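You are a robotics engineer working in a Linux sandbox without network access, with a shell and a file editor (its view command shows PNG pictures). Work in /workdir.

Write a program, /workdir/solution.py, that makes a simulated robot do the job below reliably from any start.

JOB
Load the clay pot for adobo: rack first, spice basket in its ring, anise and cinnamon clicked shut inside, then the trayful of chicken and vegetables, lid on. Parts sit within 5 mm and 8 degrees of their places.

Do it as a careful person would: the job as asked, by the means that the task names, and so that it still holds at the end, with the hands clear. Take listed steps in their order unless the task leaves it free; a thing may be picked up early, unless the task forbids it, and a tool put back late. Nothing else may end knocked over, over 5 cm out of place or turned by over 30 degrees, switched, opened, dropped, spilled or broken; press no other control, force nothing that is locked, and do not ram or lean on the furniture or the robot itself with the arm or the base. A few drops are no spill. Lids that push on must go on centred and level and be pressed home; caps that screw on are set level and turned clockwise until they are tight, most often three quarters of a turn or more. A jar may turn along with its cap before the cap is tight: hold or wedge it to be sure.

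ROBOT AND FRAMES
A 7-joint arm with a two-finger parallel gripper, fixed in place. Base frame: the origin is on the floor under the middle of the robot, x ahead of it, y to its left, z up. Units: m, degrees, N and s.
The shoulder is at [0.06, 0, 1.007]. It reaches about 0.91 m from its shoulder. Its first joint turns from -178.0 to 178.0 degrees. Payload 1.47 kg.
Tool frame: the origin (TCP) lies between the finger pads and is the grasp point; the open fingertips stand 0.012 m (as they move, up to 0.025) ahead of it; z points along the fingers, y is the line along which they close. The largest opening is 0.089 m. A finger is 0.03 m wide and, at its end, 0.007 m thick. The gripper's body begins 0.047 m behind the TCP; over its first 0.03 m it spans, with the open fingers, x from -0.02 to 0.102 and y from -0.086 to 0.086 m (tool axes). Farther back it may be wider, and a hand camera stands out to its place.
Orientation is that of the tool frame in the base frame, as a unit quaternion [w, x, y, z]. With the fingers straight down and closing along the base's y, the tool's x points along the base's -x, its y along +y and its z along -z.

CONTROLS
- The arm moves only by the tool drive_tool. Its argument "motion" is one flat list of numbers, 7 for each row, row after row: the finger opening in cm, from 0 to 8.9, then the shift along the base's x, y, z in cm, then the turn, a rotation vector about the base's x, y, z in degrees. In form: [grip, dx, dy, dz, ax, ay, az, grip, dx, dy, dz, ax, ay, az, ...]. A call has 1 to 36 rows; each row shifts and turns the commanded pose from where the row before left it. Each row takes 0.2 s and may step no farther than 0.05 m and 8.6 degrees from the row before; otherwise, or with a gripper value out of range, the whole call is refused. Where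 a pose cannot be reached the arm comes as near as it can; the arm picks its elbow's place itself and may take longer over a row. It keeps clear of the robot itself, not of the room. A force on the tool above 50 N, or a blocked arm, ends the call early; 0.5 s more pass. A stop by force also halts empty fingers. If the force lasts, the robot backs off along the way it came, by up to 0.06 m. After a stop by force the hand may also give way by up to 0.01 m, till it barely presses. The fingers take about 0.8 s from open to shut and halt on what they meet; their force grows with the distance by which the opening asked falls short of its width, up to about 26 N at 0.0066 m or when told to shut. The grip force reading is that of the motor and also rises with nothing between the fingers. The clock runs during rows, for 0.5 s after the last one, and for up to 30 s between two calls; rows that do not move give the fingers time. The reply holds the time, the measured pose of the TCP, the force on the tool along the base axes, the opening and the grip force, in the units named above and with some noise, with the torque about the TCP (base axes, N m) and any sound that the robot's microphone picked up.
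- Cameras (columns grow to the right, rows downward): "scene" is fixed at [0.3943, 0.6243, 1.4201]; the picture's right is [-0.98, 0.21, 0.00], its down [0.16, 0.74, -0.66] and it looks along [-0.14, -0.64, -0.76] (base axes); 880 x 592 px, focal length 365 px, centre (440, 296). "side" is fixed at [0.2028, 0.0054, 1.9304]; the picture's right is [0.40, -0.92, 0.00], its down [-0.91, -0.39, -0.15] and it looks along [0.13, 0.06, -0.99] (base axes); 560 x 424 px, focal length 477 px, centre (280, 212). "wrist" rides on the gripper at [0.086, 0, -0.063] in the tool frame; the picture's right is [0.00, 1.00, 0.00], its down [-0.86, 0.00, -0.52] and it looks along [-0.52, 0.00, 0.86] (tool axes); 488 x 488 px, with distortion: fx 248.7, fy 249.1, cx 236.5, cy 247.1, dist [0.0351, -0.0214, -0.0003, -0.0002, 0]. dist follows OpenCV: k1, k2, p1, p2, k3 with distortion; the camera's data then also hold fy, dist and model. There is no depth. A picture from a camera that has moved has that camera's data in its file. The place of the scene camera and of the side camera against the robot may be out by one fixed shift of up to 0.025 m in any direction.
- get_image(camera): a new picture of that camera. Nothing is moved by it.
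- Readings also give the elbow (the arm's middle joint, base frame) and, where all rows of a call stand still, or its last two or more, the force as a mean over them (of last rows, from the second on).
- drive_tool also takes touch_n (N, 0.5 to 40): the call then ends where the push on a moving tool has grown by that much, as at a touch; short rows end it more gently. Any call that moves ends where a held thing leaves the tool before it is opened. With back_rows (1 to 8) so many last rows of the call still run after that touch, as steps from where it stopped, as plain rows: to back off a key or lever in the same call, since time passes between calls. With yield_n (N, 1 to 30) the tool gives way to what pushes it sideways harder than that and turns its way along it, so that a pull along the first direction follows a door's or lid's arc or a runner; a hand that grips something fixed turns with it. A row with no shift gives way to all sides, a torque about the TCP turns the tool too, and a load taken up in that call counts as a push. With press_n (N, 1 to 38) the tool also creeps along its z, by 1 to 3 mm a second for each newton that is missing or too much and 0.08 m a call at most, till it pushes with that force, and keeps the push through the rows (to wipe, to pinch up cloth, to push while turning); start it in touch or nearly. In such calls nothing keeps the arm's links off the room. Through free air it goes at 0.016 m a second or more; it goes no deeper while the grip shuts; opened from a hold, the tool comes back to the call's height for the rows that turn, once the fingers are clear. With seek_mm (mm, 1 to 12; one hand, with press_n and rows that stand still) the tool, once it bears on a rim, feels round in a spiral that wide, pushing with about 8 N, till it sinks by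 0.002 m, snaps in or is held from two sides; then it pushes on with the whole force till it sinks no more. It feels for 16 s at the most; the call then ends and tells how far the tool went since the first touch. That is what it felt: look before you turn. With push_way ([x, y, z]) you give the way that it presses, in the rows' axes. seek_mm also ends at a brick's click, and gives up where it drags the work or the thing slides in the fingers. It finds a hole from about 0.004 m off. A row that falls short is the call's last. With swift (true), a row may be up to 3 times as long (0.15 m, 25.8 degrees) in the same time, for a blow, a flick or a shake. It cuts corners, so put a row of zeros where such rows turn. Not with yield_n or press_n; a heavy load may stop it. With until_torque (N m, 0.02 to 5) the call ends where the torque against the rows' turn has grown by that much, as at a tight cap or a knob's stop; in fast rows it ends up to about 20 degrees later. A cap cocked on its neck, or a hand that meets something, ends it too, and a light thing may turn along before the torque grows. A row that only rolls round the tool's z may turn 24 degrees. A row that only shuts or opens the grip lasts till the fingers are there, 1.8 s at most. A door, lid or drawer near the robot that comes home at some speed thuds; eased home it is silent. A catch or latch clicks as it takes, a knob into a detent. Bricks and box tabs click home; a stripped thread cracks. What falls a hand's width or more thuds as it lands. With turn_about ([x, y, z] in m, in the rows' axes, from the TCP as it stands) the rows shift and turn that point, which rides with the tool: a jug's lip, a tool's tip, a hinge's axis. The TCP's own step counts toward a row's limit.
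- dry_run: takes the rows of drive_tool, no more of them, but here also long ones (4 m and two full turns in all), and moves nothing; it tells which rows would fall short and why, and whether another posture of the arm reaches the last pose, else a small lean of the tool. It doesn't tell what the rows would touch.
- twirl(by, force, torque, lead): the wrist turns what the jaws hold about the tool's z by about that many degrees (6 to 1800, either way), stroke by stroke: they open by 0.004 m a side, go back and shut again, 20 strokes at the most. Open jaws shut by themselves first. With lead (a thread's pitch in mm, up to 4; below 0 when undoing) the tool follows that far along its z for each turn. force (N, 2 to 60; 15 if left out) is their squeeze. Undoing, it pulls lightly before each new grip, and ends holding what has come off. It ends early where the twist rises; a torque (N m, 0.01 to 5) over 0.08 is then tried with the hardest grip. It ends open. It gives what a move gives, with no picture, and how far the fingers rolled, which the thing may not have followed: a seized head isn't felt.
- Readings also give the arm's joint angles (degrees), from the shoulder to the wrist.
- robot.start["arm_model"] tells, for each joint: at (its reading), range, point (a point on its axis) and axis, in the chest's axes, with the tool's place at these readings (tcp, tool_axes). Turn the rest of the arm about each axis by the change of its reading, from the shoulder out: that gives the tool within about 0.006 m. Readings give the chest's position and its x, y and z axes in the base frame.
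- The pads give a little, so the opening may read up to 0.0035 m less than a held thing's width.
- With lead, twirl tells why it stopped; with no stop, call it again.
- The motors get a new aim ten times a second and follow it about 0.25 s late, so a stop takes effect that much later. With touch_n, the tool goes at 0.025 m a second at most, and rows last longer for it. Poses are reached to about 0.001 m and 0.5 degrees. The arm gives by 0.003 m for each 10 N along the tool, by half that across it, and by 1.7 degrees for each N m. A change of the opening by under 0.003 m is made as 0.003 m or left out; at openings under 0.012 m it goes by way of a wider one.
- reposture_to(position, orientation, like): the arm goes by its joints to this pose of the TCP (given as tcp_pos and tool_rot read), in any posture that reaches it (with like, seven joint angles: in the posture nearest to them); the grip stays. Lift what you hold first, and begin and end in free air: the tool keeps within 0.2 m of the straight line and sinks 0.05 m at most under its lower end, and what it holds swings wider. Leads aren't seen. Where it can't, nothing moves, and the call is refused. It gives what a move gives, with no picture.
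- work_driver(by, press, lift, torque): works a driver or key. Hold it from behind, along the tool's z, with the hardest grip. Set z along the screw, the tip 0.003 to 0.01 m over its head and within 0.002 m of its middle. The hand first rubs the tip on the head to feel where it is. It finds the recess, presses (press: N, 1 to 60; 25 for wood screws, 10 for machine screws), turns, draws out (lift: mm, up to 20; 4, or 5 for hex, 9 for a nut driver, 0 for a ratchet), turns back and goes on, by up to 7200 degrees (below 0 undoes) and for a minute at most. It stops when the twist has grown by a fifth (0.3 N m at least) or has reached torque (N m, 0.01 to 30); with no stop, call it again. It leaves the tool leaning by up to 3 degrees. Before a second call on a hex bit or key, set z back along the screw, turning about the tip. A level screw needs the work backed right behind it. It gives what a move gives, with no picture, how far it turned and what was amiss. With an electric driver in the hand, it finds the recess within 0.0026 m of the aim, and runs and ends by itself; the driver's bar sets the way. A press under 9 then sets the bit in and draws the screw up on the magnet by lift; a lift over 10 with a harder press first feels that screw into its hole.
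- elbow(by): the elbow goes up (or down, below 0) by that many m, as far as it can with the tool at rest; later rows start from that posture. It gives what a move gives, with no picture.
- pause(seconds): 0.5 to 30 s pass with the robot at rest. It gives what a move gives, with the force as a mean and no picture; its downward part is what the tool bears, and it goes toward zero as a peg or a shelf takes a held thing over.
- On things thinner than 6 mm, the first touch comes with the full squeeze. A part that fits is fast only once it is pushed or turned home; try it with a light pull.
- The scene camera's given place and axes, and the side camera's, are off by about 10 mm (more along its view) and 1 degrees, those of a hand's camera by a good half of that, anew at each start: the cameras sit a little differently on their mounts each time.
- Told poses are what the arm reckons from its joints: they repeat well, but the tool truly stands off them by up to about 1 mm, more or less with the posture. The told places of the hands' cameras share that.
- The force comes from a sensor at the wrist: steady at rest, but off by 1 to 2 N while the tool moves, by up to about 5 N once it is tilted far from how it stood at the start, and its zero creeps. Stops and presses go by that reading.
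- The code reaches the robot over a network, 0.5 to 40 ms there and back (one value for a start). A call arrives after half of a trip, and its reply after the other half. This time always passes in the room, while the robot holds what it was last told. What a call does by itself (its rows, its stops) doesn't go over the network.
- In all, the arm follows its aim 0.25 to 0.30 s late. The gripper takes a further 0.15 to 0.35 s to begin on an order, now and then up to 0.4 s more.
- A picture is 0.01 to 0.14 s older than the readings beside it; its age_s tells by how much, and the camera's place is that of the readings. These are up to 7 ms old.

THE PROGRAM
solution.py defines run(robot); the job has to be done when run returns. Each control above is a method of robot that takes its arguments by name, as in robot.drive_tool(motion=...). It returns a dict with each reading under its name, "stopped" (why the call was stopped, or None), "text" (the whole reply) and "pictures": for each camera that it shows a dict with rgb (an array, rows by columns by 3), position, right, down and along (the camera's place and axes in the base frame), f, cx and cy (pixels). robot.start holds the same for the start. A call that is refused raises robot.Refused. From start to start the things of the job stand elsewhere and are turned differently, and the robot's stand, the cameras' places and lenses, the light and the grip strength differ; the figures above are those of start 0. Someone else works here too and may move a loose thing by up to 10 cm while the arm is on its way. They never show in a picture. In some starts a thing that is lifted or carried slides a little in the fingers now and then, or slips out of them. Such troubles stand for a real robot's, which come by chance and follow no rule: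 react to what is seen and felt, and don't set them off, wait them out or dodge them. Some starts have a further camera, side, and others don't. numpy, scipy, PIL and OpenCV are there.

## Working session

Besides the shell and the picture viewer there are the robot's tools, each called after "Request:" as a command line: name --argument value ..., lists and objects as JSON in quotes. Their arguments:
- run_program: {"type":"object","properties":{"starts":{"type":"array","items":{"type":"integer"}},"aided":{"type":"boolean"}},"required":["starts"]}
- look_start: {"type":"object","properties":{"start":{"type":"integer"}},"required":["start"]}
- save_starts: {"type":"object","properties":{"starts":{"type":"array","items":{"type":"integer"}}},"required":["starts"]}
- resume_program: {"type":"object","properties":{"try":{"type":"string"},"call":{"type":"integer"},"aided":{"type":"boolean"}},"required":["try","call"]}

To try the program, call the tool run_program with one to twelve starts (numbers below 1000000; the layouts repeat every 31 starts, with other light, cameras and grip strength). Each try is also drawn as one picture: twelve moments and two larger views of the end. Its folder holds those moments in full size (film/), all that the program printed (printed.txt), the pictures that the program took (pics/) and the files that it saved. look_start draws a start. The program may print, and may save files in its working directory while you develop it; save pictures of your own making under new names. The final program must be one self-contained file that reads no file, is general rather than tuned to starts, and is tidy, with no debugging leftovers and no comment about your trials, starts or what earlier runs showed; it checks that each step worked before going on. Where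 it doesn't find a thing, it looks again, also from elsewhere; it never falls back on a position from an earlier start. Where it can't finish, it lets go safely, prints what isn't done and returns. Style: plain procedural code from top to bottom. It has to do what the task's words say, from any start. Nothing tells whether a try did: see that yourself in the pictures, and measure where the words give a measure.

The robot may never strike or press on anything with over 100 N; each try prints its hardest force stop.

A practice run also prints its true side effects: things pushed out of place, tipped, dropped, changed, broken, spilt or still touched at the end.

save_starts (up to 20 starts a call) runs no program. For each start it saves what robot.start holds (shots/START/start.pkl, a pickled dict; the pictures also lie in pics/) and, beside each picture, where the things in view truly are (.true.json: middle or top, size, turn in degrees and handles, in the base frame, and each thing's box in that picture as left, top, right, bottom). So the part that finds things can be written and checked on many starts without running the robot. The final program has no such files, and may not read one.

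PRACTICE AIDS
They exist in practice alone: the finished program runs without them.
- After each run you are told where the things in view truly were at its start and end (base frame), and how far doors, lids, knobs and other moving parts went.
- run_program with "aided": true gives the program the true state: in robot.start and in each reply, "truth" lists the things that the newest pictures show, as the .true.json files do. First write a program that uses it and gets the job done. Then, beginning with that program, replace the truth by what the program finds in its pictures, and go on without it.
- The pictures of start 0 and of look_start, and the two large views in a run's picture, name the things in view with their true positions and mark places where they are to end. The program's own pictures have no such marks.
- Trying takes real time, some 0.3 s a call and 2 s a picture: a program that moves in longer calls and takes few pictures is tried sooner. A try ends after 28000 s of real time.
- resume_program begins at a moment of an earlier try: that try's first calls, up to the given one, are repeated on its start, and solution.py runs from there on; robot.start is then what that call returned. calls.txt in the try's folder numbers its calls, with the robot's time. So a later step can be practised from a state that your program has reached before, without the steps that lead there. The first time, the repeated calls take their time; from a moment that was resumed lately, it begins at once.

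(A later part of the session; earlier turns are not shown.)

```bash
    """Bring the open fingers round a thing, looking on the way; false if it has moved or they touch down early."""
    point, heading, lean = plan_grasp(thing, failed)
    planned, turn = thing.at, thing.turn
    travel(point + 0.10 * UP, heading, lean, GRASPS[thing.kind][1])
    for rise in (0.04, 0):
        if not update(thing, look(), thing.at, (0.012, 0.12)):
            seek(thing)
            return False
        if apart(thing.at, planned) > 0.008 or abs(wrap(2 * (thing.turn - turn))) > 24:
            return False
        point = grasp_point(thing, heading, lean)
        if not move(point + rise * UP, step=0.03 if rise else 0.004, **({} if rise else {"touch_n": 4})):
            if tcp()[2] > point[2] + 0.003:
                failed.append(heading)
                return False
            move(tcp() + 0.0007 * UP)
    return True


def close_on(thing):
    """Close no harder than the thing needs; true if something of its width is between the pads."""
    width, _, squeeze = GRASPS[thing.kind][:3]
    grip(width - squeeze)
    while now.reply["width"] - now.opening < min(squeeze, 0.006) - 0.0012 and now.opening > max(0, width - 0.012):
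        grip(now.opening - 0.003)
    return holding() and abs(now.reply["width"] - width) < (0.004 if thing.kind in CIRCLES else 0.011)


def pick_up(thing):
    failed = []
    for _ in range(7):
        if thing.at is None:
            seek(thing)
        if not approach(thing, failed):
            continue
        if close_on(thing):
            now.held, now.taken_from = thing, (tcp(), now.heading, now.lean)
            now.in_hand = (at_level(thing.at, thing.level) - tcp()) @ tool_axes() * [1, 0, 1]
            return
        failed.append(now.heading)
        grip(GRASPS[thing.kind][1])
    raise Stuck(f"the {thing.kind} could not be picked up")


# ---------------------------------------------------------------- setting down

def held_foot():
    return tcp() + tool_axes() @ now.in_hand


def tcp_for(foot, heading):
    return foot - hand_axes(heading, now.lean) @ now.in_hand


def shift(foot, heading=None, **options):
    """Bring the held thing's foot to a point; true if it got there and is still held."""
    heading = now.heading if heading is None else heading
    return move(tcp_for(foot, heading), heading, now.lean, **options) and holding()


def carry(spot, heading):
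    """Lift the held thing clear of the pot's rim and bring it along the lane to a spot."""
    return (shift(at_level(held_foot(), CARRY_LEVEL)) and shift(in_lane(held_foot()))
            and shift(in_lane(at_level(spot, CARRY_LEVEL)), heading) and shift(at_level(spot, CARRY_LEVEL)))


def measure_in_hand(view):
    """See where a round part now sits in the fingers; false if it does not show level there."""
    foot, kind = held_foot(), now.held.kind
    pixel = 0.0005 if extent(kind) < 0.06 else 0.001
    matches = [match(view, kind, foot, 0.02, foot[2] - TABLE - sag, pixel) for sag in np.arange(0, 0.013, 0.003)]
    found = best_of(matches) if best_of(matches).score > 1.1 * matches[0].score else matches[0]
    if found.score < 0.65 * SURE[kind]:
        return False
    now.in_hand = (at_level(found.at, found.level) - tcp()) @ tool_axes()
    return True


def spot_for(thing, view=None):
    """Where a thing belongs: by the pot, or by the rack's ring for the basket and all that goes with it."""
    if thing.kind not in TRAY_LOADS["spice tray"]:
        return now.pot + thing.spot[0] * unit(now.facing - 90) + thing.spot[1] * unit(now.facing)
    rack = first("rack")
    if view is not None:
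        found = match(view, "rack edge", rack.at, 0.008, POT_FLOOR, 0.001)
        rack.at = found.at if is_sure(found) else rack.at
    return rack.at


def plan_release(thing):
    """The heading and the level of the foot at which the fingers have room to let go."""
    spot, level = spot_for(thing), LEVELS[thing.kind][2]
    headings = bearing(spot) + np.arange(-160, 161, 10)
    if thing.pointing is not None:
        reversed_in_hand = abs(wrap(now.taken_from[1] - thing.turn)) > 90
        headings = now.facing - 90 + thing.pointing + 180 * reversed_in_hand + np.arange(-12, 13, 6)
    options = []
    for heading in headings:
        turning = 0.02 * abs(wrap(heading - now.heading)) if thing.pointing is None else abs(heading - headings[2])
        for drop in np.arange(0, 0.04, 0.004) if any(thing.spot) else (0,):
            point = tcp_for(at_level(spot, level + drop), heading)
            cost = crowding(point, heading, now.lean, now.reply["width"] + 0.01, thing)
            options.append((turning + min(cost, 90) + 1000 * drop, point, heading, now.lean))
    point, heading, lean = cheapest(options)
    return heading, (point + hand_axes(heading, lean) @ now.in_hand)[2] - TABLE


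def press_down(force, **options):
    send(still(5), press_n=force, push_way=[0, 0, -1], **options)


def seat(thing, spot, level):
    """Lower the held thing by touch; true if it has gone home."""
    if thing.kind not in CIRCLES:
        shift(at_level(spot, level), step=0.003, touch_n=4)
        return holding() and held_foot()[2] - TABLE < level + (0.012 if thing.kind in SPICES else 0.025)
    now.heard = ""
    touched = not shift(at_level(spot, level - 0.006), step=0.002, touch_n=4)
    if not (touched and holding()):
        return False
    if held_foot()[2] - TABLE > level + 0.003 and thing.kind != "rack":
        press_down(10, seek_mm=5)
    if thing.kind == "basket lid":
        for force in (18, 28):
            if "snap" not in now.heard and holding():
                press_down(force)
        return "snap" in now.heard
    return holding() and held_foot()[2] - TABLE < level + 0.003


def let_go(clearance):
    """Open by a little and rise clear."""
    now.held.at = held_foot()[:2]
    now.held = None
    grip(max(now.reply["width"], now.opening) + clearance)
    rise_to(0.15)


def put_back():
    """Set the held thing down where it was taken from."""
    point, heading, lean = now.taken_from
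    foot = point + hand_axes(heading, lean) @ now.in_hand
    if carry(foot, heading) and shift(foot + 0.02 * UP):
        shift(foot - 0.015 * UP, step=0.003, touch_n=3)
    let_go(0.016)


def put_in(thing):
    """Carry the held thing to its place in the pot and let go; false if it ends anywhere else."""
    heading, level = plan_release(thing)
    going = carry(spot_for(thing), heading)
    for _ in range(3):
        for next_level in (max(LEVELS[thing.kind][1], level + 0.008), None):
            if going:
                view = look()
                if next_level and thing.kind not in ("rack", "pot lid"):
                    check_pot(view)
                spot = spot_for(thing, view)
                going = thing.kind not in CIRCLES or measure_in_hand(view)
            if going:
                going = shift(np.r_[spot, held_foot()[2]])
            if going and next_level:
                going = shift(at_level(spot, next_level), touch_n=5)
        if going and seat(thing, spot, level):
            let_go(0.016 if thing.kind in CIRCLES else 0.005 if thing.kind == "cinnamon" else 0.008)
            return True
        going = going and holding() and shift(at_level(held_foot(), CARRY_LEVEL))
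    if holding():
        put_back()
    else:
        let_go(0.03)
    return False


def is_in_place(thing):
    """Look into the pot, twice if need be, and tell whether the thing lies where it belongs."""
    for turn in (None, 0, 80):
        if turn is None:
            move(at_level(thing.at - 0.05 * unit(now.heading), 0.17))
            view = look()
        else:
            view = look_at(now.pot, 0.3, turn)
        if thing.kind != "pot lid":
            check_pot(view)
        spot = spot_for(thing, view)
        found = find(view, thing.kind, spot, 0.012 if thing.kind in (*CIRCLES, *SPICES) else 0.03)
        if found.score > (1 if thing.kind in CIRCLES else 0.7) * SURE[thing.kind]:
            thing.at, thing.turn, thing.level = found.at, found.turn, found.level
            return apart(found.at, spot) < (0.004 if thing.kind in CIRCLES else 0.04)
    return False


def load(thing):
    """Do one step of the card, and do it again if the thing does not end in its place."""
    for _ in range(5):
        pick_up(thing)
        if put_in(thing):
            thing.done = is_in_place(thing)
        if thing.done:
            return
        check_pot(look_at(now.pot, 0.33))
        seek(thing)
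    raise Stuck(f"the {thing.kind} would not go into its place")


# ---------------------------------------------------------------- the job

def run(robot):
    now.robot, now.reply, now.opening, now.heard = robot, robot.start, WIDE_OPEN, ""
    now.heading, now.lean = attitude()
    now.mount, now.held, now.trays = np.zeros(6), None, []
    now.things = [Record(kind=kind, spot=spot, pointing=pointing, at=None, turn=0, level=0, done=False)
                  for kind, spot, pointing in STEPS]
    try:
        survey()
        for thing in now.things:
            for tray in now.trays:
                if thing.at is None and thing.kind in TRAY_LOADS[tray.kind]:
                    take_stock(tray)
            load(thing)
    except (Stuck, robot.Refused) as trouble:
        if now.held is not None:
            put_back()
        print(f"Stopped: {trouble}. Not done:", ", ".join(thing.kind for thing in now.things if not thing.done))
    rise_to(0.22)
EOF
cat > harness.py <<'EOF'


# ======== development harness (not part of the final program)
import pickle as _pk, time as _tm, traceback as _tb
_F = open("notes.txt", "w"); _LOG = []; _D = [0]; _TR = {}
_N = {"rack": "braising rack", "rack edge": "braising rack", "basket": "spice basket", "anise": "large star anise", "cinnamon": "thick cinnamon quill", "basket lid": "spice basket lid",
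      "drumstick": "plump drumstick", "shiitake": "large shiitake cap", "onion": "red onion half", "ginger": "ginger chunk", "garlic": "small garlic head", "pot lid": "clay pot lid", "pot": "clay pot", "spice tray": "white tray", "food tray": "yellow tray"}
def _p(*a): print(" " * _D[0] + " ".join(str(x) for x in a), file=_F, flush=True)
def _s(x):
    if isinstance(x, Record):
        if hasattr(x, "rgb"): return "view%d" % x.n
        return "<%s %s%s%s>" % (x.kind, None if x.at is None else np.round(x.at, 4), " %d" % x.turn if x.turn else "", " s%.2f" % x.score if hasattr(x, "score") else "")
    if isinstance(x, np.ndarray): return str(np.round(x, 4)) if x.size < 8 else "arr"
    if isinstance(x, (float, np.floating)): return "%.4g" % x
    if isinstance(x, (tuple, list)): return "(" + ",".join(_s(y) for y in x[:5]) + ")" if len(x) < 7 else "(..)"
    return str(x)
def _err(f):
    T = [t for t in _TR.get("last", []) if t["name"] == _N[f.kind]]
    if not T: return ""
    t = min(T, key=lambda t: apart(np.array(t["centre"]), f.at))
    return "err %s dz %.0f tilt %s" % (np.round(1000 * (f.at - t["centre"][:2]), 1), 1000 * (TABLE + f.level - t["foot_top_z"][0]), t["tilt"])
class _Robot:
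    def __init__(s, r): s.r = r; s.start = r.start; s.Refused = r.Refused
    def __getattr__(s, n):
        def call(**k):
            x = getattr(s.r, n)(**k)
            if n == "get_image": _TR["last"] = x.get("truth", [])
            if x.get("heard"): _p("HEARD", x["heard"])
            if x["stopped"] and "changed by as much" not in x["stopped"]: _p("STOP", x["stopped"][:230])
            return x
        return call
def _wrap(name, enter):
    f = globals()[name]
    def g(*a, **k):
        if enter: _p(name.upper(), *[_s(x) for x in a]); _D[0] += 1
        try: r = f(*a, **k)
        finally:
            if enter: _D[0] -= 1
        if name == "look":
            r.n = len(_LOG); e = dict(vars(r)); e["rgb"] = cv2.imencode(".png", r.rgb)[1]; e["truth"] = _TR.get("last"); e["tag"] = " ".join(x.name for x in _tb.extract_stack()[:-1] if x.name not in ("g", "run", "_run", "load", "<module>") and "solution" in x.filename)
            e["things"] = [dict(vars(t)) for t in now.things]; e["held"] = now.held and now.held.kind; e["in_hand"] = getattr(now, "in_hand", None); _LOG.append(e)
            old = _TR.setdefault("old", {})
            for t in e["truth"] or []:
                if t["centre"][2] < 1.3 and t["name"] not in ("plump drumstick", "large shiitake cap"):
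                    o = old.get(t["name"])
                    if o and np.linalg.norm(np.subtract(o, t["centre"])) > 0.008 and t["name"] != _TR.get("busy"): _p("MOVED", t["name"], o, t["centre"])
                    old[t["name"]] = t["centre"]
            if now.held:
                _TR["busy"] = _N[now.held.kind]
                T = [t for t in e["truth"] or [] if t["name"] == _N[now.held.kind]]
                if T:
                    t = min(T, key=lambda t: np.linalg.norm(tcp() - t["centre"])); _p("view%d" % r.n, "HELD off", np.round(1000 * (np.r_[t["centre"][:2], t["foot_top_z"][0]] - held_foot()) @ hand_axes(now.heading, 0) * [1, 1, -1]), "tilt", t["tilt"])
        elif name == "move": x = now.reply; _p("move", *[_s(v) for v in a], k or "", "off", np.round(1000 * (tcp() - a[0]), 1), "F", x["force"], "w", x["width"], np.round(x["joint angles"]).astype(int), x["t"], "" if r else "STOPPED")
        elif name == "find": _p("find", _s(a[0]), _s(a[3]), _s(r), _err(r))
        elif name == "measure_in_hand": _p("in_hand", r, np.round(1000 * now.in_hand, 1), _err(Record(kind=now.held.kind, at=held_foot()[:2], level=held_foot()[2] - TABLE)))
        elif name == "spot_for":
            if len(a) > 1: _p("spot", _s(r), _err(Record(kind="rack" if a[0].kind in TRAY_LOADS["spice tray"] else "pot", at=r, level=0)))
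        elif name == "press_down": _p("press", a, k, now.reply["text"].split("\n")[0], "foot %.4f" % (held_foot()[2] - TABLE), [l for l in now.reply["text"].split("\n") if "seek" in l or "felt" in l or "press" in l])
        elif name == "seat": _p("=> seat", r, "foot %.4f" % (held_foot()[2] - TABLE))
        elif name == "calibrate": _p("mount", np.round(now.mount * [1e3, 1e3, 1e3, 1, 1, 1], 1), len(r))
        elif name == "find_card": _p("card", r, _s(now.card), now.facing, now.white, [(t["centre"], t["yaw"]) for t in _TR.get("last", []) if t["name"] == "leaflet"][:1])
        elif r is not None: _p("=>", name, *([] if enter else [_s(x) for x in a]), _s(r))
        return r
    globals()[name] = g
for _n in ("load", "approach", "put_in", "seek", "take_stock", "put_back", "is_in_place", "seat"): _wrap(_n, True)
for _n in ("look", "move", "find", "grip", "close_on", "plan_grasp", "plan_release", "measure_in_hand", "spot_for", "press_down", "calibrate", "find_card"): _wrap(_n, False)
_run = run
def run(robot):
    t = _tm.process_time()
    try: _run(_Robot(robot))
    finally:
        _p("cpu %.0f" % (_tm.process_time() - t))
        _pk.dump(dict(views=_LOG, now={k: v for k, v in vars(now).items() if k in ("mount", "white", "card", "facing", "pot", "trays")}, start={k: v for k, v in robot.start.items() if k != "pictures"}), open("log.pkl", "wb"))
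EOF
cat main.py harness.py > solution.py; python3 -m pyflakes main.py 2>&1 | head; wc main.py
```

```text
python3.13: No module named pyflakes
  998  5652 44885 main.py
```

Request:
run_program --starts '[9]' --aided true

```text
start 9: the program ran to its end; ended at 601 s after 356 calls; force stops 0; side effects: none; picture: runs/012_start9/film.png
truly, at the start (base frame, m): clay pot middle [0.408, -0.159, 0.781], turned -88.0 degrees; braising rack middle [0.642, -0.545, 0.753], turned 90.0 degrees; spice basket middle [0.608, 0.153, 0.763], turned 91.0 degrees; clay pot lid middle [0.398, -0.507, 0.767], turned 94.0 degrees; large star anise middle [0.568, 0.316, 0.748], turned -79.0 degrees; thick cinnamon quill middle [0.642, 0.315, 0.749], turned 89.0 degrees; plump drumstick middle [0.356, 0.083, 0.762], turned -40.0 degrees; plump drumstick middle [0.365, 0.156, 0.762], turned -33.0 degrees; large shiitake cap middle [0.329, 0.224, 0.755], turned -93.0 degrees; large shiitake cap middle [0.354, 0.288, 0.755], turned -23.0 degrees; small garlic head middle [0.403, 0.22, 0.763], turned -93.0 degrees; ginger chunk middle [0.463, 0.116, 0.753], turned -64.0 degrees; red onion half middle [0.454, 0.272, 0.756], turned -63.0 degrees; spice basket lid middle [0.607, 0.243, 0.755], turned 91.0 degrees; leaflet middle [0.647, -0.135, 0.873], turned -90.0 degrees; yellow tray middle [0.388, 0.18, 0.747], turned -93.0 degrees
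truly, at the end (base frame, m): clay pot middle [0.408, -0.159, 0.781], turned -88.0 degrees; braising rack middle [0.412, -0.159, 0.761], turned 69.0 degrees; spice basket middle [0.412, -0.16, 0.774], turned 107.0 degrees; clay pot lid middle [0.398, -0.507, 0.767], turned 94.0 degrees; large star anise middle [0.413, -0.157, 0.763], turned -51.0 degrees; thick cinnamon quill middle [0.411, -0.157, 0.775], turned -83.0 degrees; plump drumstick middle [0.349, -0.144, 0.773], turned -122.0 degrees; plump drumstick middle [0.469, -0.152, 0.773], turned 55.0 degrees; large shiitake cap middle [0.372, -0.215, 0.766], turned -39.0 degrees; large shiitake cap middle [0.451, -0.216, 0.766], turned 5.0 degrees; small garlic head middle [0.403, 0.22, 0.763], turned -93.0 degrees; ginger chunk middle [0.463, 0.116, 0.753], turned -64.0 degrees; red onion half middle [0.39, -0.089, 0.767], turned 6.0 degrees; spice basket lid middle [0.412, -0.16, 0.798], turned 101.0 degrees; yellow tray middle [0.388, 0.18, 0.747], turned -93.0 degrees; white tray middle [0.607, 0.229, 0.747], turned -89.0 degrees
Stopped: the ginger could not be picked up. Not done: ginger, garlic, pot lid
```

```bash
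cd /workdir && ls runs && wc -l main.py harness.py && cat runs/012_start9/notes.txt | cut -c1-220 | tail -n 220
```

```text
003_start5
004_start0
005_start0
006_start0
007_start0
008_start0
009_start1
009_start16
009_start20
009_start5
010_start1
011_start1
011_start16
011_start2
011_start3
011_start4
011_start6
011_start7
011_start8
012_start9
  998 main.py
   73 harness.py
 1071 total
  view44 HELD off [ 2.  2. -3.] tilt 88
  spot [ 0.346  -0.1476] err [-62.   11.4] dz 0 tilt 0
  move [ 0.347  -0.1193  0.8091] 448 3  off [-0.6 -0.1  0.1] F [0.1, 0.3, 0.0] w 0.0223 [ -12  -12  -12  160    0   34 -112] 369.4 
  SEAT <drumstick [0.3597 0.081 ] -4> [ 0.346  -0.1476] 0.02
   move [ 0.347  -0.1193  0.7893] 448 3 {'step': 0.003, 'touch_n': 4} off [0.6 0.1 0.4] F [0.0, 0.2, 0.2] w 0.0223 [ -11   -8  -13  160    2   29 -114] 371.8 
  => seat True foot 0.0204
  => grip 0.0303 0.0299
  move [ 0.3476 -0.1192  0.89  ]  off [0.7 0.  0. ] F [0.0, -0.2, 0.5] w 0.0299 [ -15  -25   -9  154   -1   52 -110] 375.7 
 => put_in True
 IS_IN_PLACE <drumstick [ 0.3466 -0.1475] -4>
  move [ 0.3449 -0.1975  0.91  ]  off [-1.   0.1 -0.4] F [-0.1, 0.3, 0.6] w 0.0299 [ -18  -19  -17  145   -4   55 -120] 377.2 
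  find view45 0.12 <pot [ 0.413 -0.16 ] s0.65> err [ 5. -1.] dz 0 tilt 0
  spot [ 0.3524 -0.1479] err [-55.6  11.1] dz 0 tilt 0
  find view45 0.03 <drumstick [ 0.3478 -0.1474] 273 s0.53> err [-1.2 -3.4] dz 6 tilt 86
 => is_in_place True
LOAD <shiitake [0.3546 0.2874]>
 APPROACH <shiitake [0.3546 0.2874]> ()
  => plan_grasp <shiitake [0.3546 0.2874]> () ([0.3546 0.2874 0.7696],74.29,0)
  move [ 0.3439 -0.1974  0.92  ]  off [0.5 0.1 1.2] F [0.0, 0.3, 0.6] w 0.0299 [ -18  -20  -17  144   -4   57 -120] 379.8 
  move [ 0.4198 -0.0126  0.96  ] 358 0  off [ 0.2 -0.1 -0.1] F [-0.3, 0.3, 0.6] w 0.0299 [ -3 -21   1 139   0  62   0] 384.1 
  move [0.3546 0.2874 0.92  ] 74.29 0  off [ 0.2 -0.3 -0.2] F [0.0, 0.4, 0.4] w 0.0299 [ 44  -8   0 134   0  54 -30] 388.4 
  => grip 0.06 0.06
  move [0.3546 0.2874 0.8696] 74.29 0  off [ 0.3 -0.8  0.5] F [0.1, 0.5, 0.6] w 0.06 [ 44  -3   0 138   0  45 -30] 392.1 
  find view46 0.012 <shiitake [0.3534 0.2861] s0.59> err [-0.6 -1.9] dz 0 tilt 0
  move [0.3534 0.2861 0.8096] {'step': 0.03} off [-0.2  0.2 -0.2] F [-0.1, 0.4, 0.6] w 0.06 [ 44   5   1 141   0  34 -30] 393.7 
  find view47 0.012 <shiitake [0.3517 0.2828] s0.53> err [-2.3 -5.2] dz 0 tilt 0
  move [0.3517 0.2828 0.7696] {'step': 0.004, 'touch_n': 4} off [0.3 0.7 0.1] F [0.1, 0.5, 0.5] w 0.06 [ 43  10   1 142   0  27 -31] 397.0 
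 => approach True
 => grip 0.038 0.0407
 => close_on <shiitake [0.3517 0.2828]> True
 PUT_IN <shiitake [0.3517 0.2828]>
  => plan_release <shiitake [0.3517 0.2828]> (100.9,0.016)
  move [0.3519 0.2836 0.8689] 74.29 0  off [ 0.2 -0.7 -0.4] F [0.1, 0.3, 0.3] w 0.0407 [ 43  -4   2 139   0  45 -30] 402.2 
  move [0.3522 0.2829 0.8685] 74.29 0  off [-0.  -0.  -0.2] F [0.1, 0.5, 0.4] w 0.0407 [ 42  -4   2 138   0  45 -30] 403.4 
  move [ 0.4431 -0.2173  0.8689] 100.9 0  off [-0.7  0.7 -0.7] F [-0.2, 0.5, 0.3] w 0.0407 [  18    3  -48  132    3   46 -133] 407.7 
  move [ 0.4528 -0.2176  0.8689] 100.9 0  off [-0.  -0.3  0.5] F [0.0, 0.5, 0.3] w 0.0407 [  18    6  -48  129    6   47 -135] 408.9 
  view48 HELD off [4. 1. 1.] tilt 0
  find view48 0.12 <pot [ 0.408  -0.1634] s0.44> err [-0.  -4.4] dz 0 tilt 0
  spot [ 0.453  -0.2184] err [ 45.  -59.4] dz 0 tilt 0
  move [ 0.4528 -0.2176  0.8694] 100.9 0  off [-0.  -0.1  0. ] F [-0.1, 0.1, 0.3] w 0.0407 [  18    5  -48  130    5   46 -134] 410.3 
  move [ 0.4528 -0.2176  0.8059] 100.9 0 {'touch_n': 5} off [-0.5  0.5 -0.7] F [0.0, 0.3, 0.3] w 0.0407 [  16   16  -44  133   19   37 -144] 413.8 
  view49 HELD off [ 5.  0. -0.] tilt 0
  spot [ 0.453  -0.2184] err [ 45.  -59.4] dz 0 tilt 0
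  move [ 0.4528 -0.2176  0.8052] 100.9 0  off [-0.2 -0.5 -0.1] F [-0.1, 0.5, 0.3] w 0.0407 [  16   16  -44  132   18   38 -143] 414.9 
  SEAT <shiitake [0.3517 0.2828]> [ 0.453  -0.2184] 0.016
   move [ 0.4528 -0.2176  0.7819] 100.9 0 {'step': 0.003, 'touch_n': 4} off [ 1.  -0.1  7.7] F [0.0, 0.4, 0.7] w 0.0407 [  13   18  -42  132   22   36 -146] 417.1 STOPPED
  => seat True foot 0.0237
  => grip 0.0487 0.0492
  move [ 0.4536 -0.217   0.89  ]  off [-0.3 -0.3 -0.2] F [0.0, 0.4, 0.6] w 0.0492 [  19    3  -48  128    3   50 -132] 421.0 
 => put_in True
 IS_IN_PLACE <shiitake [ 0.4541 -0.2185]>
  move [ 0.4636 -0.2675  0.91  ]  off [ 0.   0.3 -0.1] F [-0.3, 0.4, 0.5] w 0.0492 [  14    9  -49  119    9   55 -141] 422.4 
  find view50 0.12 <pot [ 0.4084 -0.1613] s0.67> err [ 0.4 -2.3] dz 0 tilt 0
  spot [ 0.4483 -0.2197] err [ 40.3 -60.7] dz 0 tilt 0
  find view50 0.03 <shiitake [ 0.4506 -0.2168] s0.51> err [-0.4 -0.8] dz 0 tilt 0
 => is_in_place True
LOAD <shiitake [0.3289 0.2231]>
 APPROACH <shiitake [0.3289 0.2231]> ()
  => plan_grasp <shiitake [0.3289 0.2231]> () ([0.3289 0.2231 0.7696],29.69,0)
  move [ 0.4415 -0.2664  0.92  ]  off [ 0.2 -0.6 -0.1] F [-0.2, 0.2, 0.6] w 0.0492 [  14    4  -50  122    3   56 -138] 424.2 
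  move [ 0.4198 -0.0126  0.96  ] 358 0  off [ 0.3 -0.6 -0.6] F [-0.3, 0.4, 0.4] w 0.0492 [ -1 -21  -1 139   0  62   0] 428.8 
  move [0.3289 0.2231 0.92  ] 29.69 0  off [ 0.3 -0.3  0.3] F [-0.1, 0.5, 0.3] w 0.0492 [ 38 -20   1 145   1  55   9] 431.5 
  => grip 0.06 0.06
  move [0.3289 0.2231 0.8696] 29.69 0  off [-0.1 -0.2 -0.2] F [-0.1, 0.5, 0.6] w 0.06 [ 38 -15   1 150   1  45   9] 435.0 
  find view51 0.012 <shiitake [0.3274 0.223 ] s0.58> err [-1.6 -1. ] dz 0 tilt 0
  move [0.3274 0.223  0.8096] {'step': 0.03} off [-0.1  0.4  0. ] F [-0.2, 0.4, 0.6] w 0.06 [ 38  -6   2 153   0  33  10] 436.4 
  find view52 0.012 <shiitake [0.3241 0.2218] s0.49> err [-4.9 -2.2] dz 0 tilt 0
  move [0.3241 0.2218 0.7696] {'step': 0.004, 'touch_n': 4} off [0.4 0.8 0.5] F [-0.3, 0.5, 0.6] w 0.06 [ 37   1   3 155  -1  24  11] 439.6 
 => approach True
 => grip 0.038 0.0391
 => grip 0.035 0.038
 => close_on <shiitake [0.3241 0.2218]> True
 PUT_IN <shiitake [0.3241 0.2218]>
  => plan_release <shiitake [0.3241 0.2218]> (84.24,0.024)
  move [0.3245 0.2225 0.8691] 29.69 0  off [-0.7 -1.   0.4] F [-0.2, 0.3, 0.4] w 0.038 [ 37 -16   3 151   2  45   9] 447.9 
  move [0.3238 0.2217 0.8695] 29.69 0  off [ 0.8  0.3 -0.2] F [-0.1, 0.5, 0.3] w 0.038 [ 37 -15   3 150   1  45   9] 449.1 
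  move [ 0.3654 -0.2191  0.8691] 84.24 0  off [-0.8  0.2  0.5] F [-0.3, 0.3, 0.2] w 0.038 [  25  -19  -60  144  -22   48 -102] 453.0 
  move [ 0.3654 -0.2191  0.8691] 84.24 0  off [0.5 0.2 0.2] F [0.0, 0.2, 0.2] w 0.038 [  25  -19  -60  144  -22   48 -103] 454.2 
  view53 HELD off [ 5. -0. -0.] tilt 1
  find view53 0.12 <pot [ 0.413  -0.1608] s0.51> err [ 5.  -1.8] dz 0 tilt 0
  spot [ 0.37   -0.2194] err [-38.  -60.4] dz 0 tilt 0
  move [ 0.37   -0.2187  0.8693] 84.24 0  off [-0.3 -0.2 -0.5] F [-0.4, 0.2, 0.4] w 0.038 [  26  -18  -61  143  -21   48 -104] 455.6 
  move [ 0.37   -0.2187  0.8061] 84.24 0 {'touch_n': 5} off [0.2 0.3 0.3] F [-0.1, 0.3, 0.7] w 0.038 [  37    0  -72  147    0   32 -119] 459.1 
  view54 HELD off [ 4. -1. -0.] tilt 1
  spot [ 0.37   -0.2194] err [-38.  -60.4] dz 0 tilt 0
  move [ 0.37   -0.2187  0.8064] 84.24 0  off [0.3 0.3 0.1] F [-0.2, 0.2, 0.7] w 0.038 [  37    0  -72  147    0   32 -119] 460.3 
  SEAT <shiitake [0.3241 0.2218]> [ 0.37   -0.2194] 0.024
   move [ 0.37   -0.2187  0.7901] 84.24 0 {'step': 0.003, 'touch_n': 4} off [-0.2  0.1 -0.1] F [-0.3, 0.3, 0.5] w 0.038 [  33    8  -66  147   14   31 -130] 462.4 
  => seat True foot 0.0239
  => grip 0.046 0.0465
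  move [ 0.3697 -0.2185  0.89  ]  off [ 0.2 -0.7  0. ] F [-0.4, 0.1, 0.4] w 0.0465 [  25  -21  -58  142  -23   52 -102] 466.3 
 => put_in True
 IS_IN_PLACE <shiitake [ 0.3697 -0.2192]>
  move [ 0.3646 -0.269   0.91  ]  off [-0.2  0.6  0.4] F [-0.3, 0.7, 0.7] w 0.0465 [  25  -19  -64  135  -21   55 -110] 467.7 
  find view55 0.12 <pot [ 0.4075 -0.162 ] s0.67> err [-0.5 -3. ] dz 0 tilt 0
  spot [ 0.3645 -0.2206] err [-43.5 -61.6] dz 0 tilt 0
  find view55 0.03 <shiitake [ 0.3718 -0.2156] s0.54> err [-0.2 -0.6] dz 0 tilt 0
 => is_in_place True
LOAD <onion [0.4523 0.2708]>
 APPROACH <onion [0.4523 0.2708]> ()
  => plan_grasp <onion [0.4523 0.2708]> () ([0.4523 0.2708 0.7688],44.62,0)
  move [ 0.3644 -0.2684  0.92  ]  off [-0.4 -0.4 -0.6] F [-0.3, 0.2, 0.6] w 0.0465 [  25  -20  -63  134  -21   57 -109] 469.5 
  move [ 0.4198 -0.0126  0.96  ] 358 0  off [ 0.  -0.1  0.2] F [-0.3, 0.0, 0.6] w 0.0465 [ -1 -21  -1 139   0  62   0] 473.5 
  move [0.4523 0.2708 0.92  ] 44.62 0  off [-0.5  1.7 -0.2] F [0.1, -0.1, 0.6] w 0.0465 [ 27   4   8 120  -1  56  -9] 477.7 
  => grip 0.064 0.0644
  move [0.4523 0.2708 0.8688] 44.62 0  off [-0.1 -0.3 -0.2] F [-0.2, 0.3, 0.5] w 0.0644 [ 27   8   8 124  -2  47  -9] 481.4 
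  find view56 0.012 <onion [0.4519 0.2715] s0.66> err [-2.1 -0.5] dz 0 tilt 0
  move [0.4519 0.2715 0.8088] {'step': 0.03} off [-0.4 -0.3  0.6] F [0.1, 0.3, 0.7] w 0.0644 [ 27  15   8 127  -3  38  -8] 482.8 
  find view57 0.012 <onion [0.4491 0.2693] s0.60> err [-4.9 -2.7] dz 0 tilt 0
  move [0.4491 0.2693 0.7688] {'step': 0.004, 'touch_n': 4} off [1.  0.3 0. ] F [-0.2, 0.1, 0.9] w 0.0644 [ 27  20   7 128  -5  32  -7] 486.0 
 => approach True
 => grip 0.043 0.046
 => close_on <onion [0.4491 0.2693]> True
 PUT_IN <onion [0.4491 0.2693]>
  => plan_release <onion [0.4491 0.2693]> (114.2,0.016)
  move [0.4503 0.2697 0.8679] 44.62 0  off [-0.9 -1.  -0.5] F [-0.1, 0.4, 0.3] w 0.046 [ 26   8   9 125  -2  47  -8] 491.3 
  move [0.4495 0.2686 0.8674] 44.62 0  off [-0.1  0.  -0.2] F [-0.2, 0.3, 0.3] w 0.046 [ 26   8   9 125  -2  47  -9] 492.4 
  move [ 0.3904 -0.0924  0.8679] 114.2 0  off [ 0.8 -0.6  0.5] F [0.0, 0.3, 0.3] w 0.046 [   7  -17  -23  151  -10   45 -122] 496.0 
  move [ 0.3904 -0.0924  0.8679] 114.2 0  off [0.3 0.4 0.5] F [0.0, 0.3, 0.3] w 0.046 [   7  -17  -23  151   -9   46 -123] 497.1 
  MOVED red onion half [0.454, 0.272, 0.756] [0.39, -0.089, 0.856]
  view58 HELD off [ 4.  1. -0.] tilt 0
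  find view58 0.12 <pot [ 0.4073 -0.1621] s0.67> err [-0.7 -3.1] dz 0 tilt 0
  spot [ 0.3906 -0.0934] err [-17.4  65.6] dz 0 tilt 0
  move [ 0.3902 -0.0924  0.8684] 114.2 0  off [-0.1  0.4 -0.2] F [0.0, 0.2, 0.2] w 0.046 [   7  -17  -23  151  -10   45 -122] 498.6 
  move [ 0.3902 -0.0924  0.8049] 114.2 0 {'touch_n': 5} off [-0.7 -0.   0.1] F [-0.3, 0.1, 0.6] w 0.046 [   8   -7  -25  155   -6   31 -126] 502.0 
  view59 HELD off [ 4.  1. -0.] tilt 0
  spot [ 0.3906 -0.0934] err [-17.4  65.6] dz 0 tilt 0
  move [ 0.3902 -0.0924  0.805 ] 114.2 0  off [ 0.3 -0.   0.1] F [-0.1, 0.1, 0.4] w 0.046 [   8   -6  -25  154   -5   32 -126] 503.2 
  SEAT <onion [0.4491 0.2693]> [ 0.3906 -0.0934] 0.016
   move [ 0.3902 -0.0924  0.7809] 114.2 0 {'step': 0.003, 'touch_n': 4} off [ 0.6 -0.  -0.5] F [0.0, 0.3, 0.4] w 0.046 [   9   -1  -25  155   -1   26 -129] 506.0 
  => seat True foot 0.0155
  => grip 0.054 0.0541
  move [ 0.3908 -0.0924  0.89  ]  off [0.2 0.8 0.9] F [-0.1, 0.4, 0.6] w 0.0541 [   7  -20  -22  149  -10   50 -122] 509.9 
 => put_in True
 IS_IN_PLACE <onion [ 0.3912 -0.0934]>
  move [ 0.4117 -0.139   0.91  ]  off [-0.1 -0.9 -0.4] F [-0.3, 0.4, 0.6] w 0.0541 [   6  -15  -27  141   -8   53 -129] 511.2 
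  find view60 0.12 <pot [ 0.407  -0.1601] s0.70> err [-1.  -1.1] dz 0 tilt 0
  spot [ 0.3903 -0.0915] err [-17.7  67.5] dz 0 tilt 0
  find view60 0.03 <onion [ 0.3891 -0.0895] s0.58> err [-0.9 -0.5] dz 0 tilt 0
 => is_in_place True
LOAD <ginger [0.4624 0.1154] 90>
 APPROACH <ginger [0.4624 0.1154] 90> ()
  => plan_grasp <ginger [0.4624 0.1154] 90> () ([0.4624 0.1154 0.7708],90,0)
  move [ 0.4116 -0.1399  0.92  ]  off [0.1 0.  0. ] F [-0.2, 0.4, 0.4] w 0.0541 [   6  -16  -26  140   -9   55 -129] 512.9 
  move [0.4549 0.1156 0.92  ] 90 0  off [-0.3 -0.8  0.1] F [0.1, 0.3, 0.6] w 0.0541 [ 19  -8  -3 133   0  55 -74] 516.0 
  => grip 0.046 0.046
  move [0.4624 0.1154 0.8708] 90 0  off [-0.4 -0.1 -0.2] F [-0.2, 0.4, 0.8] w 0.046 [ 19  -2  -3 136   0  45 -73] 519.5 
  find view61 0.012 <ginger [0.4603 0.114 ] 98 s0.56> err [-2.7 -2. ] dz 0 tilt 90
  move [0.4603 0.114  0.8108] {'step': 0.03} off [ 0.  -0.1 -0.1] F [0.1, 0.3, 0.7] w 0.046 [ 18   6  -2 139   0  35 -74] 521.2 
  find view62 0.012 <ginger [0.4602 0.1121] 98 s0.61> err [-2.8 -3.9] dz 0 tilt 90
  move [0.4602 0.1121 0.7708] {'step': 0.004, 'touch_n': 4} off [0.4 0.6 5.5] F [-0.2, 0.2, 1.8] w 0.046 [ 18  11  -2 140   0  29 -75] 524.2 STOPPED
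 => approach False
 APPROACH <ginger [0.4602 0.1121] 98> (90)
  => plan_grasp <ginger [0.4602 0.1121] 98> (90) ([0.4602 0.1121 0.7708],294,0)
  move [0.4606 0.1127 0.86  ]  off [-0.1 -0.9 -0.1] F [0.0, 0.5, 0.5] w 0.046 [ 17  -1  -2 138   0  43 -75] 525.9 
  move [0.4605 0.1118 0.9   ]  off [-0.1  0.7  0.1] F [-0.2, 0.3, 0.5] w 0.046 [ 17  -5  -2 134   0  51 -74] 527.3 
  move [0.4548 0.1127 0.92  ]  off [-0.2 -0.1  0. ] F [-0.4, 0.4, 0.6] w 0.046 [ 17  -8  -2 134   0  54 -74] 528.4 
  move [0.4548 0.1123 0.92  ] 294 0  off [-0.3  0.6  0.1] F [0.1, 0.5, 0.4] w 0.046 [ 12  -8   4 134   1  54  82] 533.4 
  move [0.4602 0.1121 0.8708] 294 0  off [0.3 0.  0.1] F [-0.3, 0.5, 0.7] w 0.046 [ 12  -2   4 137   0  46  82] 534.7 
  find view63 0.012 <ginger [0.4602 0.1189] 97 s0.50> err [-2.8  2.9] dz 0 tilt 90
  move [0.4602 0.1189 0.8108] {'step': 0.03} off [-0.2  0.1 -0.1] F [-0.2, 0.0, 0.6] w 0.046 [ 12   6   4 139  -1  35  83] 536.6 
  find view64 0.012 <ginger [0.4604 0.1213] 90 s0.54> err [-2.6  5.3] dz 0 tilt 90
 => approach False
 APPROACH <ginger [0.4604 0.1213] 90> (90)
  => plan_grasp <ginger [0.4604 0.1213] 90> (90) ([0.4604 0.1213 0.7708],82,0)
  move [0.46  0.119 0.86 ]  off [0.1 0.1 0.7] F [-0.3, 0.5, 0.4] w 0.046 [ 12  -1   5 137   0  44  82] 538.5 
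  move [0.4601 0.1191 0.9   ]  off [ 0.2  0.1 -0.3] F [-0.2, 0.4, 0.4] w 0.046 [ 12  -5   5 134   0  51  82] 539.8 
  move [0.455  0.1194 0.92  ]  off [-0.2 -0.7 -0.6] F [-0.1, 0.3, 0.5] w 0.046 [ 12  -8   5 134   1  54  82] 541.0 
  move [0.4551 0.1215 0.92  ] 82 0  off [-0.3 -0.3 -0.1] F [-0.5, 0.4, 0.6] w 0.046 [ 20  -8  -3 133   0  54 -65] 545.7 
  move [0.4604 0.1213 0.8708] 82 0  off [ 0.1  0.8 -0.6] F [-0.1, 0.4, 0.7] w 0.046 [ 20  -2  -3 136   0  46 -65] 547.1 
  find view65 0.012 <ginger [0.4594 0.1138] 100 s0.57> err [-3.6 -2.2] dz 0 tilt 90
  move [0.4594 0.1138 0.8108] {'step': 0.03} off [-0.2 -0.4  0.4] F [-0.3, 0.4, 0.6] w 0.046 [ 19   5  -3 140   0  35 -66] 549.0 
  find view66 0.012 <ginger [0.4596 0.112 ] 98 s0.62> err [-3.4 -4. ] dz 0 tilt 90
 => approach False
 APPROACH <ginger [0.4596 0.112 ] 98> (90)
  => plan_grasp <ginger [0.4596 0.112 ] 98> (90) ([0.4596 0.112  0.7708],294,0)
  move [0.4592 0.1134 0.86  ]  off [ 0.2  0.  -0.1] F [-0.1, 0.4, 0.3] w 0.046 [ 19  -1  -3 138   0  43 -66] 550.8 
  move [0.4594 0.1134 0.9   ]  off [0.3 0.2 0.4] F [-0.1, 0.2, 0.3] w 0.046 [ 19  -5  -3 134   0  51 -66] 552.2 
  move [0.4548 0.1138 0.92  ]  off [-0.5  0.2 -0.2] F [-0.3, 0.4, 0.3] w 0.046 [ 19  -8  -3 134   0  54 -65] 553.3 
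  move [0.4548 0.1122 0.92  ] 294 0  off [-0.3 -0.1  0.1] F [-0.2, 0.4, 0.6] w 0.046 [ 13  -8   2 134   0  54  82] 558.1 
  move [0.4596 0.112  0.8708] 294 0  off [ 0.6 -0.2 -0.1] F [-0.4, 0.5, 0.7] w 0.046 [ 13  -2   2 137   0  46  82] 559.5 
  find view67 0.012 <ginger [0.4602 0.1187] 90 s0.53> err [-2.8  2.7] dz 0 tilt 90
  move [0.4602 0.1187 0.8108] {'step': 0.03} off [-0.1  0.3 -0.3] F [-0.2, 0.1, 0.5] w 0.046 [ 13   6   3 139   0  35  82] 561.3 
  find view68 0.012 <ginger [0.4608 0.1212] 90 s0.53> err [-2.2  5.2] dz 0 tilt 90
 => approach False
 APPROACH <ginger [0.4608 0.1212] 90> (90)
  => plan_grasp <ginger [0.4608 0.1212] 90> (90) ([0.4608 0.1212 0.7708],82,0)
  move [0.4601 0.119  0.86  ]  off [-0.1 -0.1  0.2] F [-0.4, 0.4, 0.3] w 0.046 [ 14  -1   3 137   0  44  83] 563.2 
  move [0.46   0.1189 0.9   ]  off [0. 0. 0.] F [-0.5, 0.5, 0.3] w 0.046 [ 13  -5   3 134   0  50  82] 564.5 
  move [0.455  0.1191 0.92  ]  off [ 0.1  0.4 -0.4] F [-0.1, 0.5, 0.4] w 0.046 [ 14  -8   3 134   0  54  82] 565.7 
  move [0.4551 0.1214 0.92  ] 82 0  off [ 0.1 -0.6 -0.1] F [-0.3, 0.5, 0.5] w 0.046 [ 22  -8  -5 133  -1  54 -64] 570.5 
  move [0.4608 0.1212 0.8708] 82 0  off [0.3 0.3 0.3] F [-0.2, 0.5, 0.5] w 0.046 [ 22  -2  -5 136   0  46 -65] 571.8 
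  find view69 0.012 <ginger [0.4602 0.1143] 98 s0.57> err [-2.8 -1.7] dz 0 tilt 90
  move [0.4602 0.1143 0.8108] {'step': 0.03} off [-0.6  0.4 -0.6] F [-0.4, 0.1, 0.5] w 0.046 [ 21   5  -5 140   2  35 -67] 573.7 
  find view70 0.012 <ginger [0.4594 0.1123] 98 s0.61> err [-3.6 -3.7] dz 0 tilt 90
 => approach False
 APPROACH <ginger [0.4594 0.1123] 98> (90)
  => plan_grasp <ginger [0.4594 0.1123] 98> (90) ([0.4594 0.1123 0.7708],294,0)
  move [0.4596 0.1147 0.86  ]  off [ 0.7 -0.4  0. ] F [-0.3, 0.2, 0.3] w 0.046 [ 21  -1  -5 137   0  44 -66] 575.5 
  move [0.4603 0.1143 0.9   ]  off [0.1 0.3 0.4] F [-0.4, 0.3, 0.5] w 0.046 [ 20  -5  -4 134  -1  51 -66] 576.9 
  move [0.4548 0.1148 0.92  ]  off [-0.1 -0.9 -0.1] F [-0.4, 0.3, 0.4] w 0.046 [ 20  -8  -4 134   0  54 -66] 578.0 
  move [0.4548 0.1124 0.92  ] 294 0  off [-0.2 -0.  -0.3] F [-0.4, 0.3, 0.5] w 0.046 [ 10  -8   6 134   1  54  81] 582.8 
  move [0.4594 0.1123 0.8708] 294 0  off [ 0.3 -0.3  0.2] F [-0.3, 0.3, 0.6] w 0.046 [  9  -2   6 137   0  46  81] 584.2 
  find view71 0.012 <ginger [0.4599 0.1194] 90 s0.52> err [-3.1  3.4] dz 0 tilt 90
  move [0.4599 0.1194 0.8108] {'step': 0.03} off [-0.2  0.1  0.4] F [-0.4, 0.1, 0.5] w 0.046 [ 10   6   7 140  -1  35  84] 586.0 
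  find view72 0.012 <ginger [0.4604 0.1206] 90 s0.52> err [-2.6  4.6] dz 0 tilt 90
 => approach False
 APPROACH <ginger [0.4604 0.1206] 90> (90)
  => plan_grasp <ginger [0.4604 0.1206] 90> (90) ([0.4604 0.1206 0.7708],82,0)
  move [0.4597 0.1195 0.86  ]  off [ 0.3  0.2 -0.3] F [-0.4, 0.3, 0.3] w 0.046 [ 10  -1   7 137   0  44  82] 587.9 
  move [0.46   0.1197 0.9   ]  off [0.1 0.  0.2] F [-0.1, 0.3, 0.6] w 0.046 [ 10  -5   7 134   1  51  82] 589.3 
  move [0.455  0.1199 0.92  ]  off [ 0.1 -0.5  0. ] F [-0.2, 0.4, 0.6] w 0.046 [ 10  -8   7 134   1  54  83] 590.4 
  move [0.4551 0.1208 0.92  ] 82 0  off [0.7 0.1 0.5] F [-0.3, 0.2, 0.5] w 0.046 [ 18  -8  -1 133   0  54 -65] 595.2 
  move [0.4604 0.1206 0.8708] 82 0  off [-0.2 -0.4 -0.8] F [-0.4, 0.3, 0.7] w 0.046 [ 18  -2  -2 136   0  45 -65] 596.5 
  find view73 0.012 <ginger [0.4599 0.1144] 98 s0.55> err [-3.1 -1.6] dz 0 tilt 90
  move [0.4599 0.1144 0.8108] {'step': 0.03} off [-0.2  0.2  0.3] F [-0.2, 0.1, 0.7] w 0.046 [ 18   5  -2 139   0  35 -66] 598.2 
  find view74 0.012 <ginger [0.4594 0.112 ] 98 s0.60> err [-3.6 -4. ] dz 0 tilt 90
 => approach False
move [0.4597 0.1146 0.96  ]  off [-0.2  0.3  0.3] F [-0.3, 0.2, 0.5] w 0.046 [ 17 -10  -1 129   0  61 -66] 600.5 
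cpu 40
```

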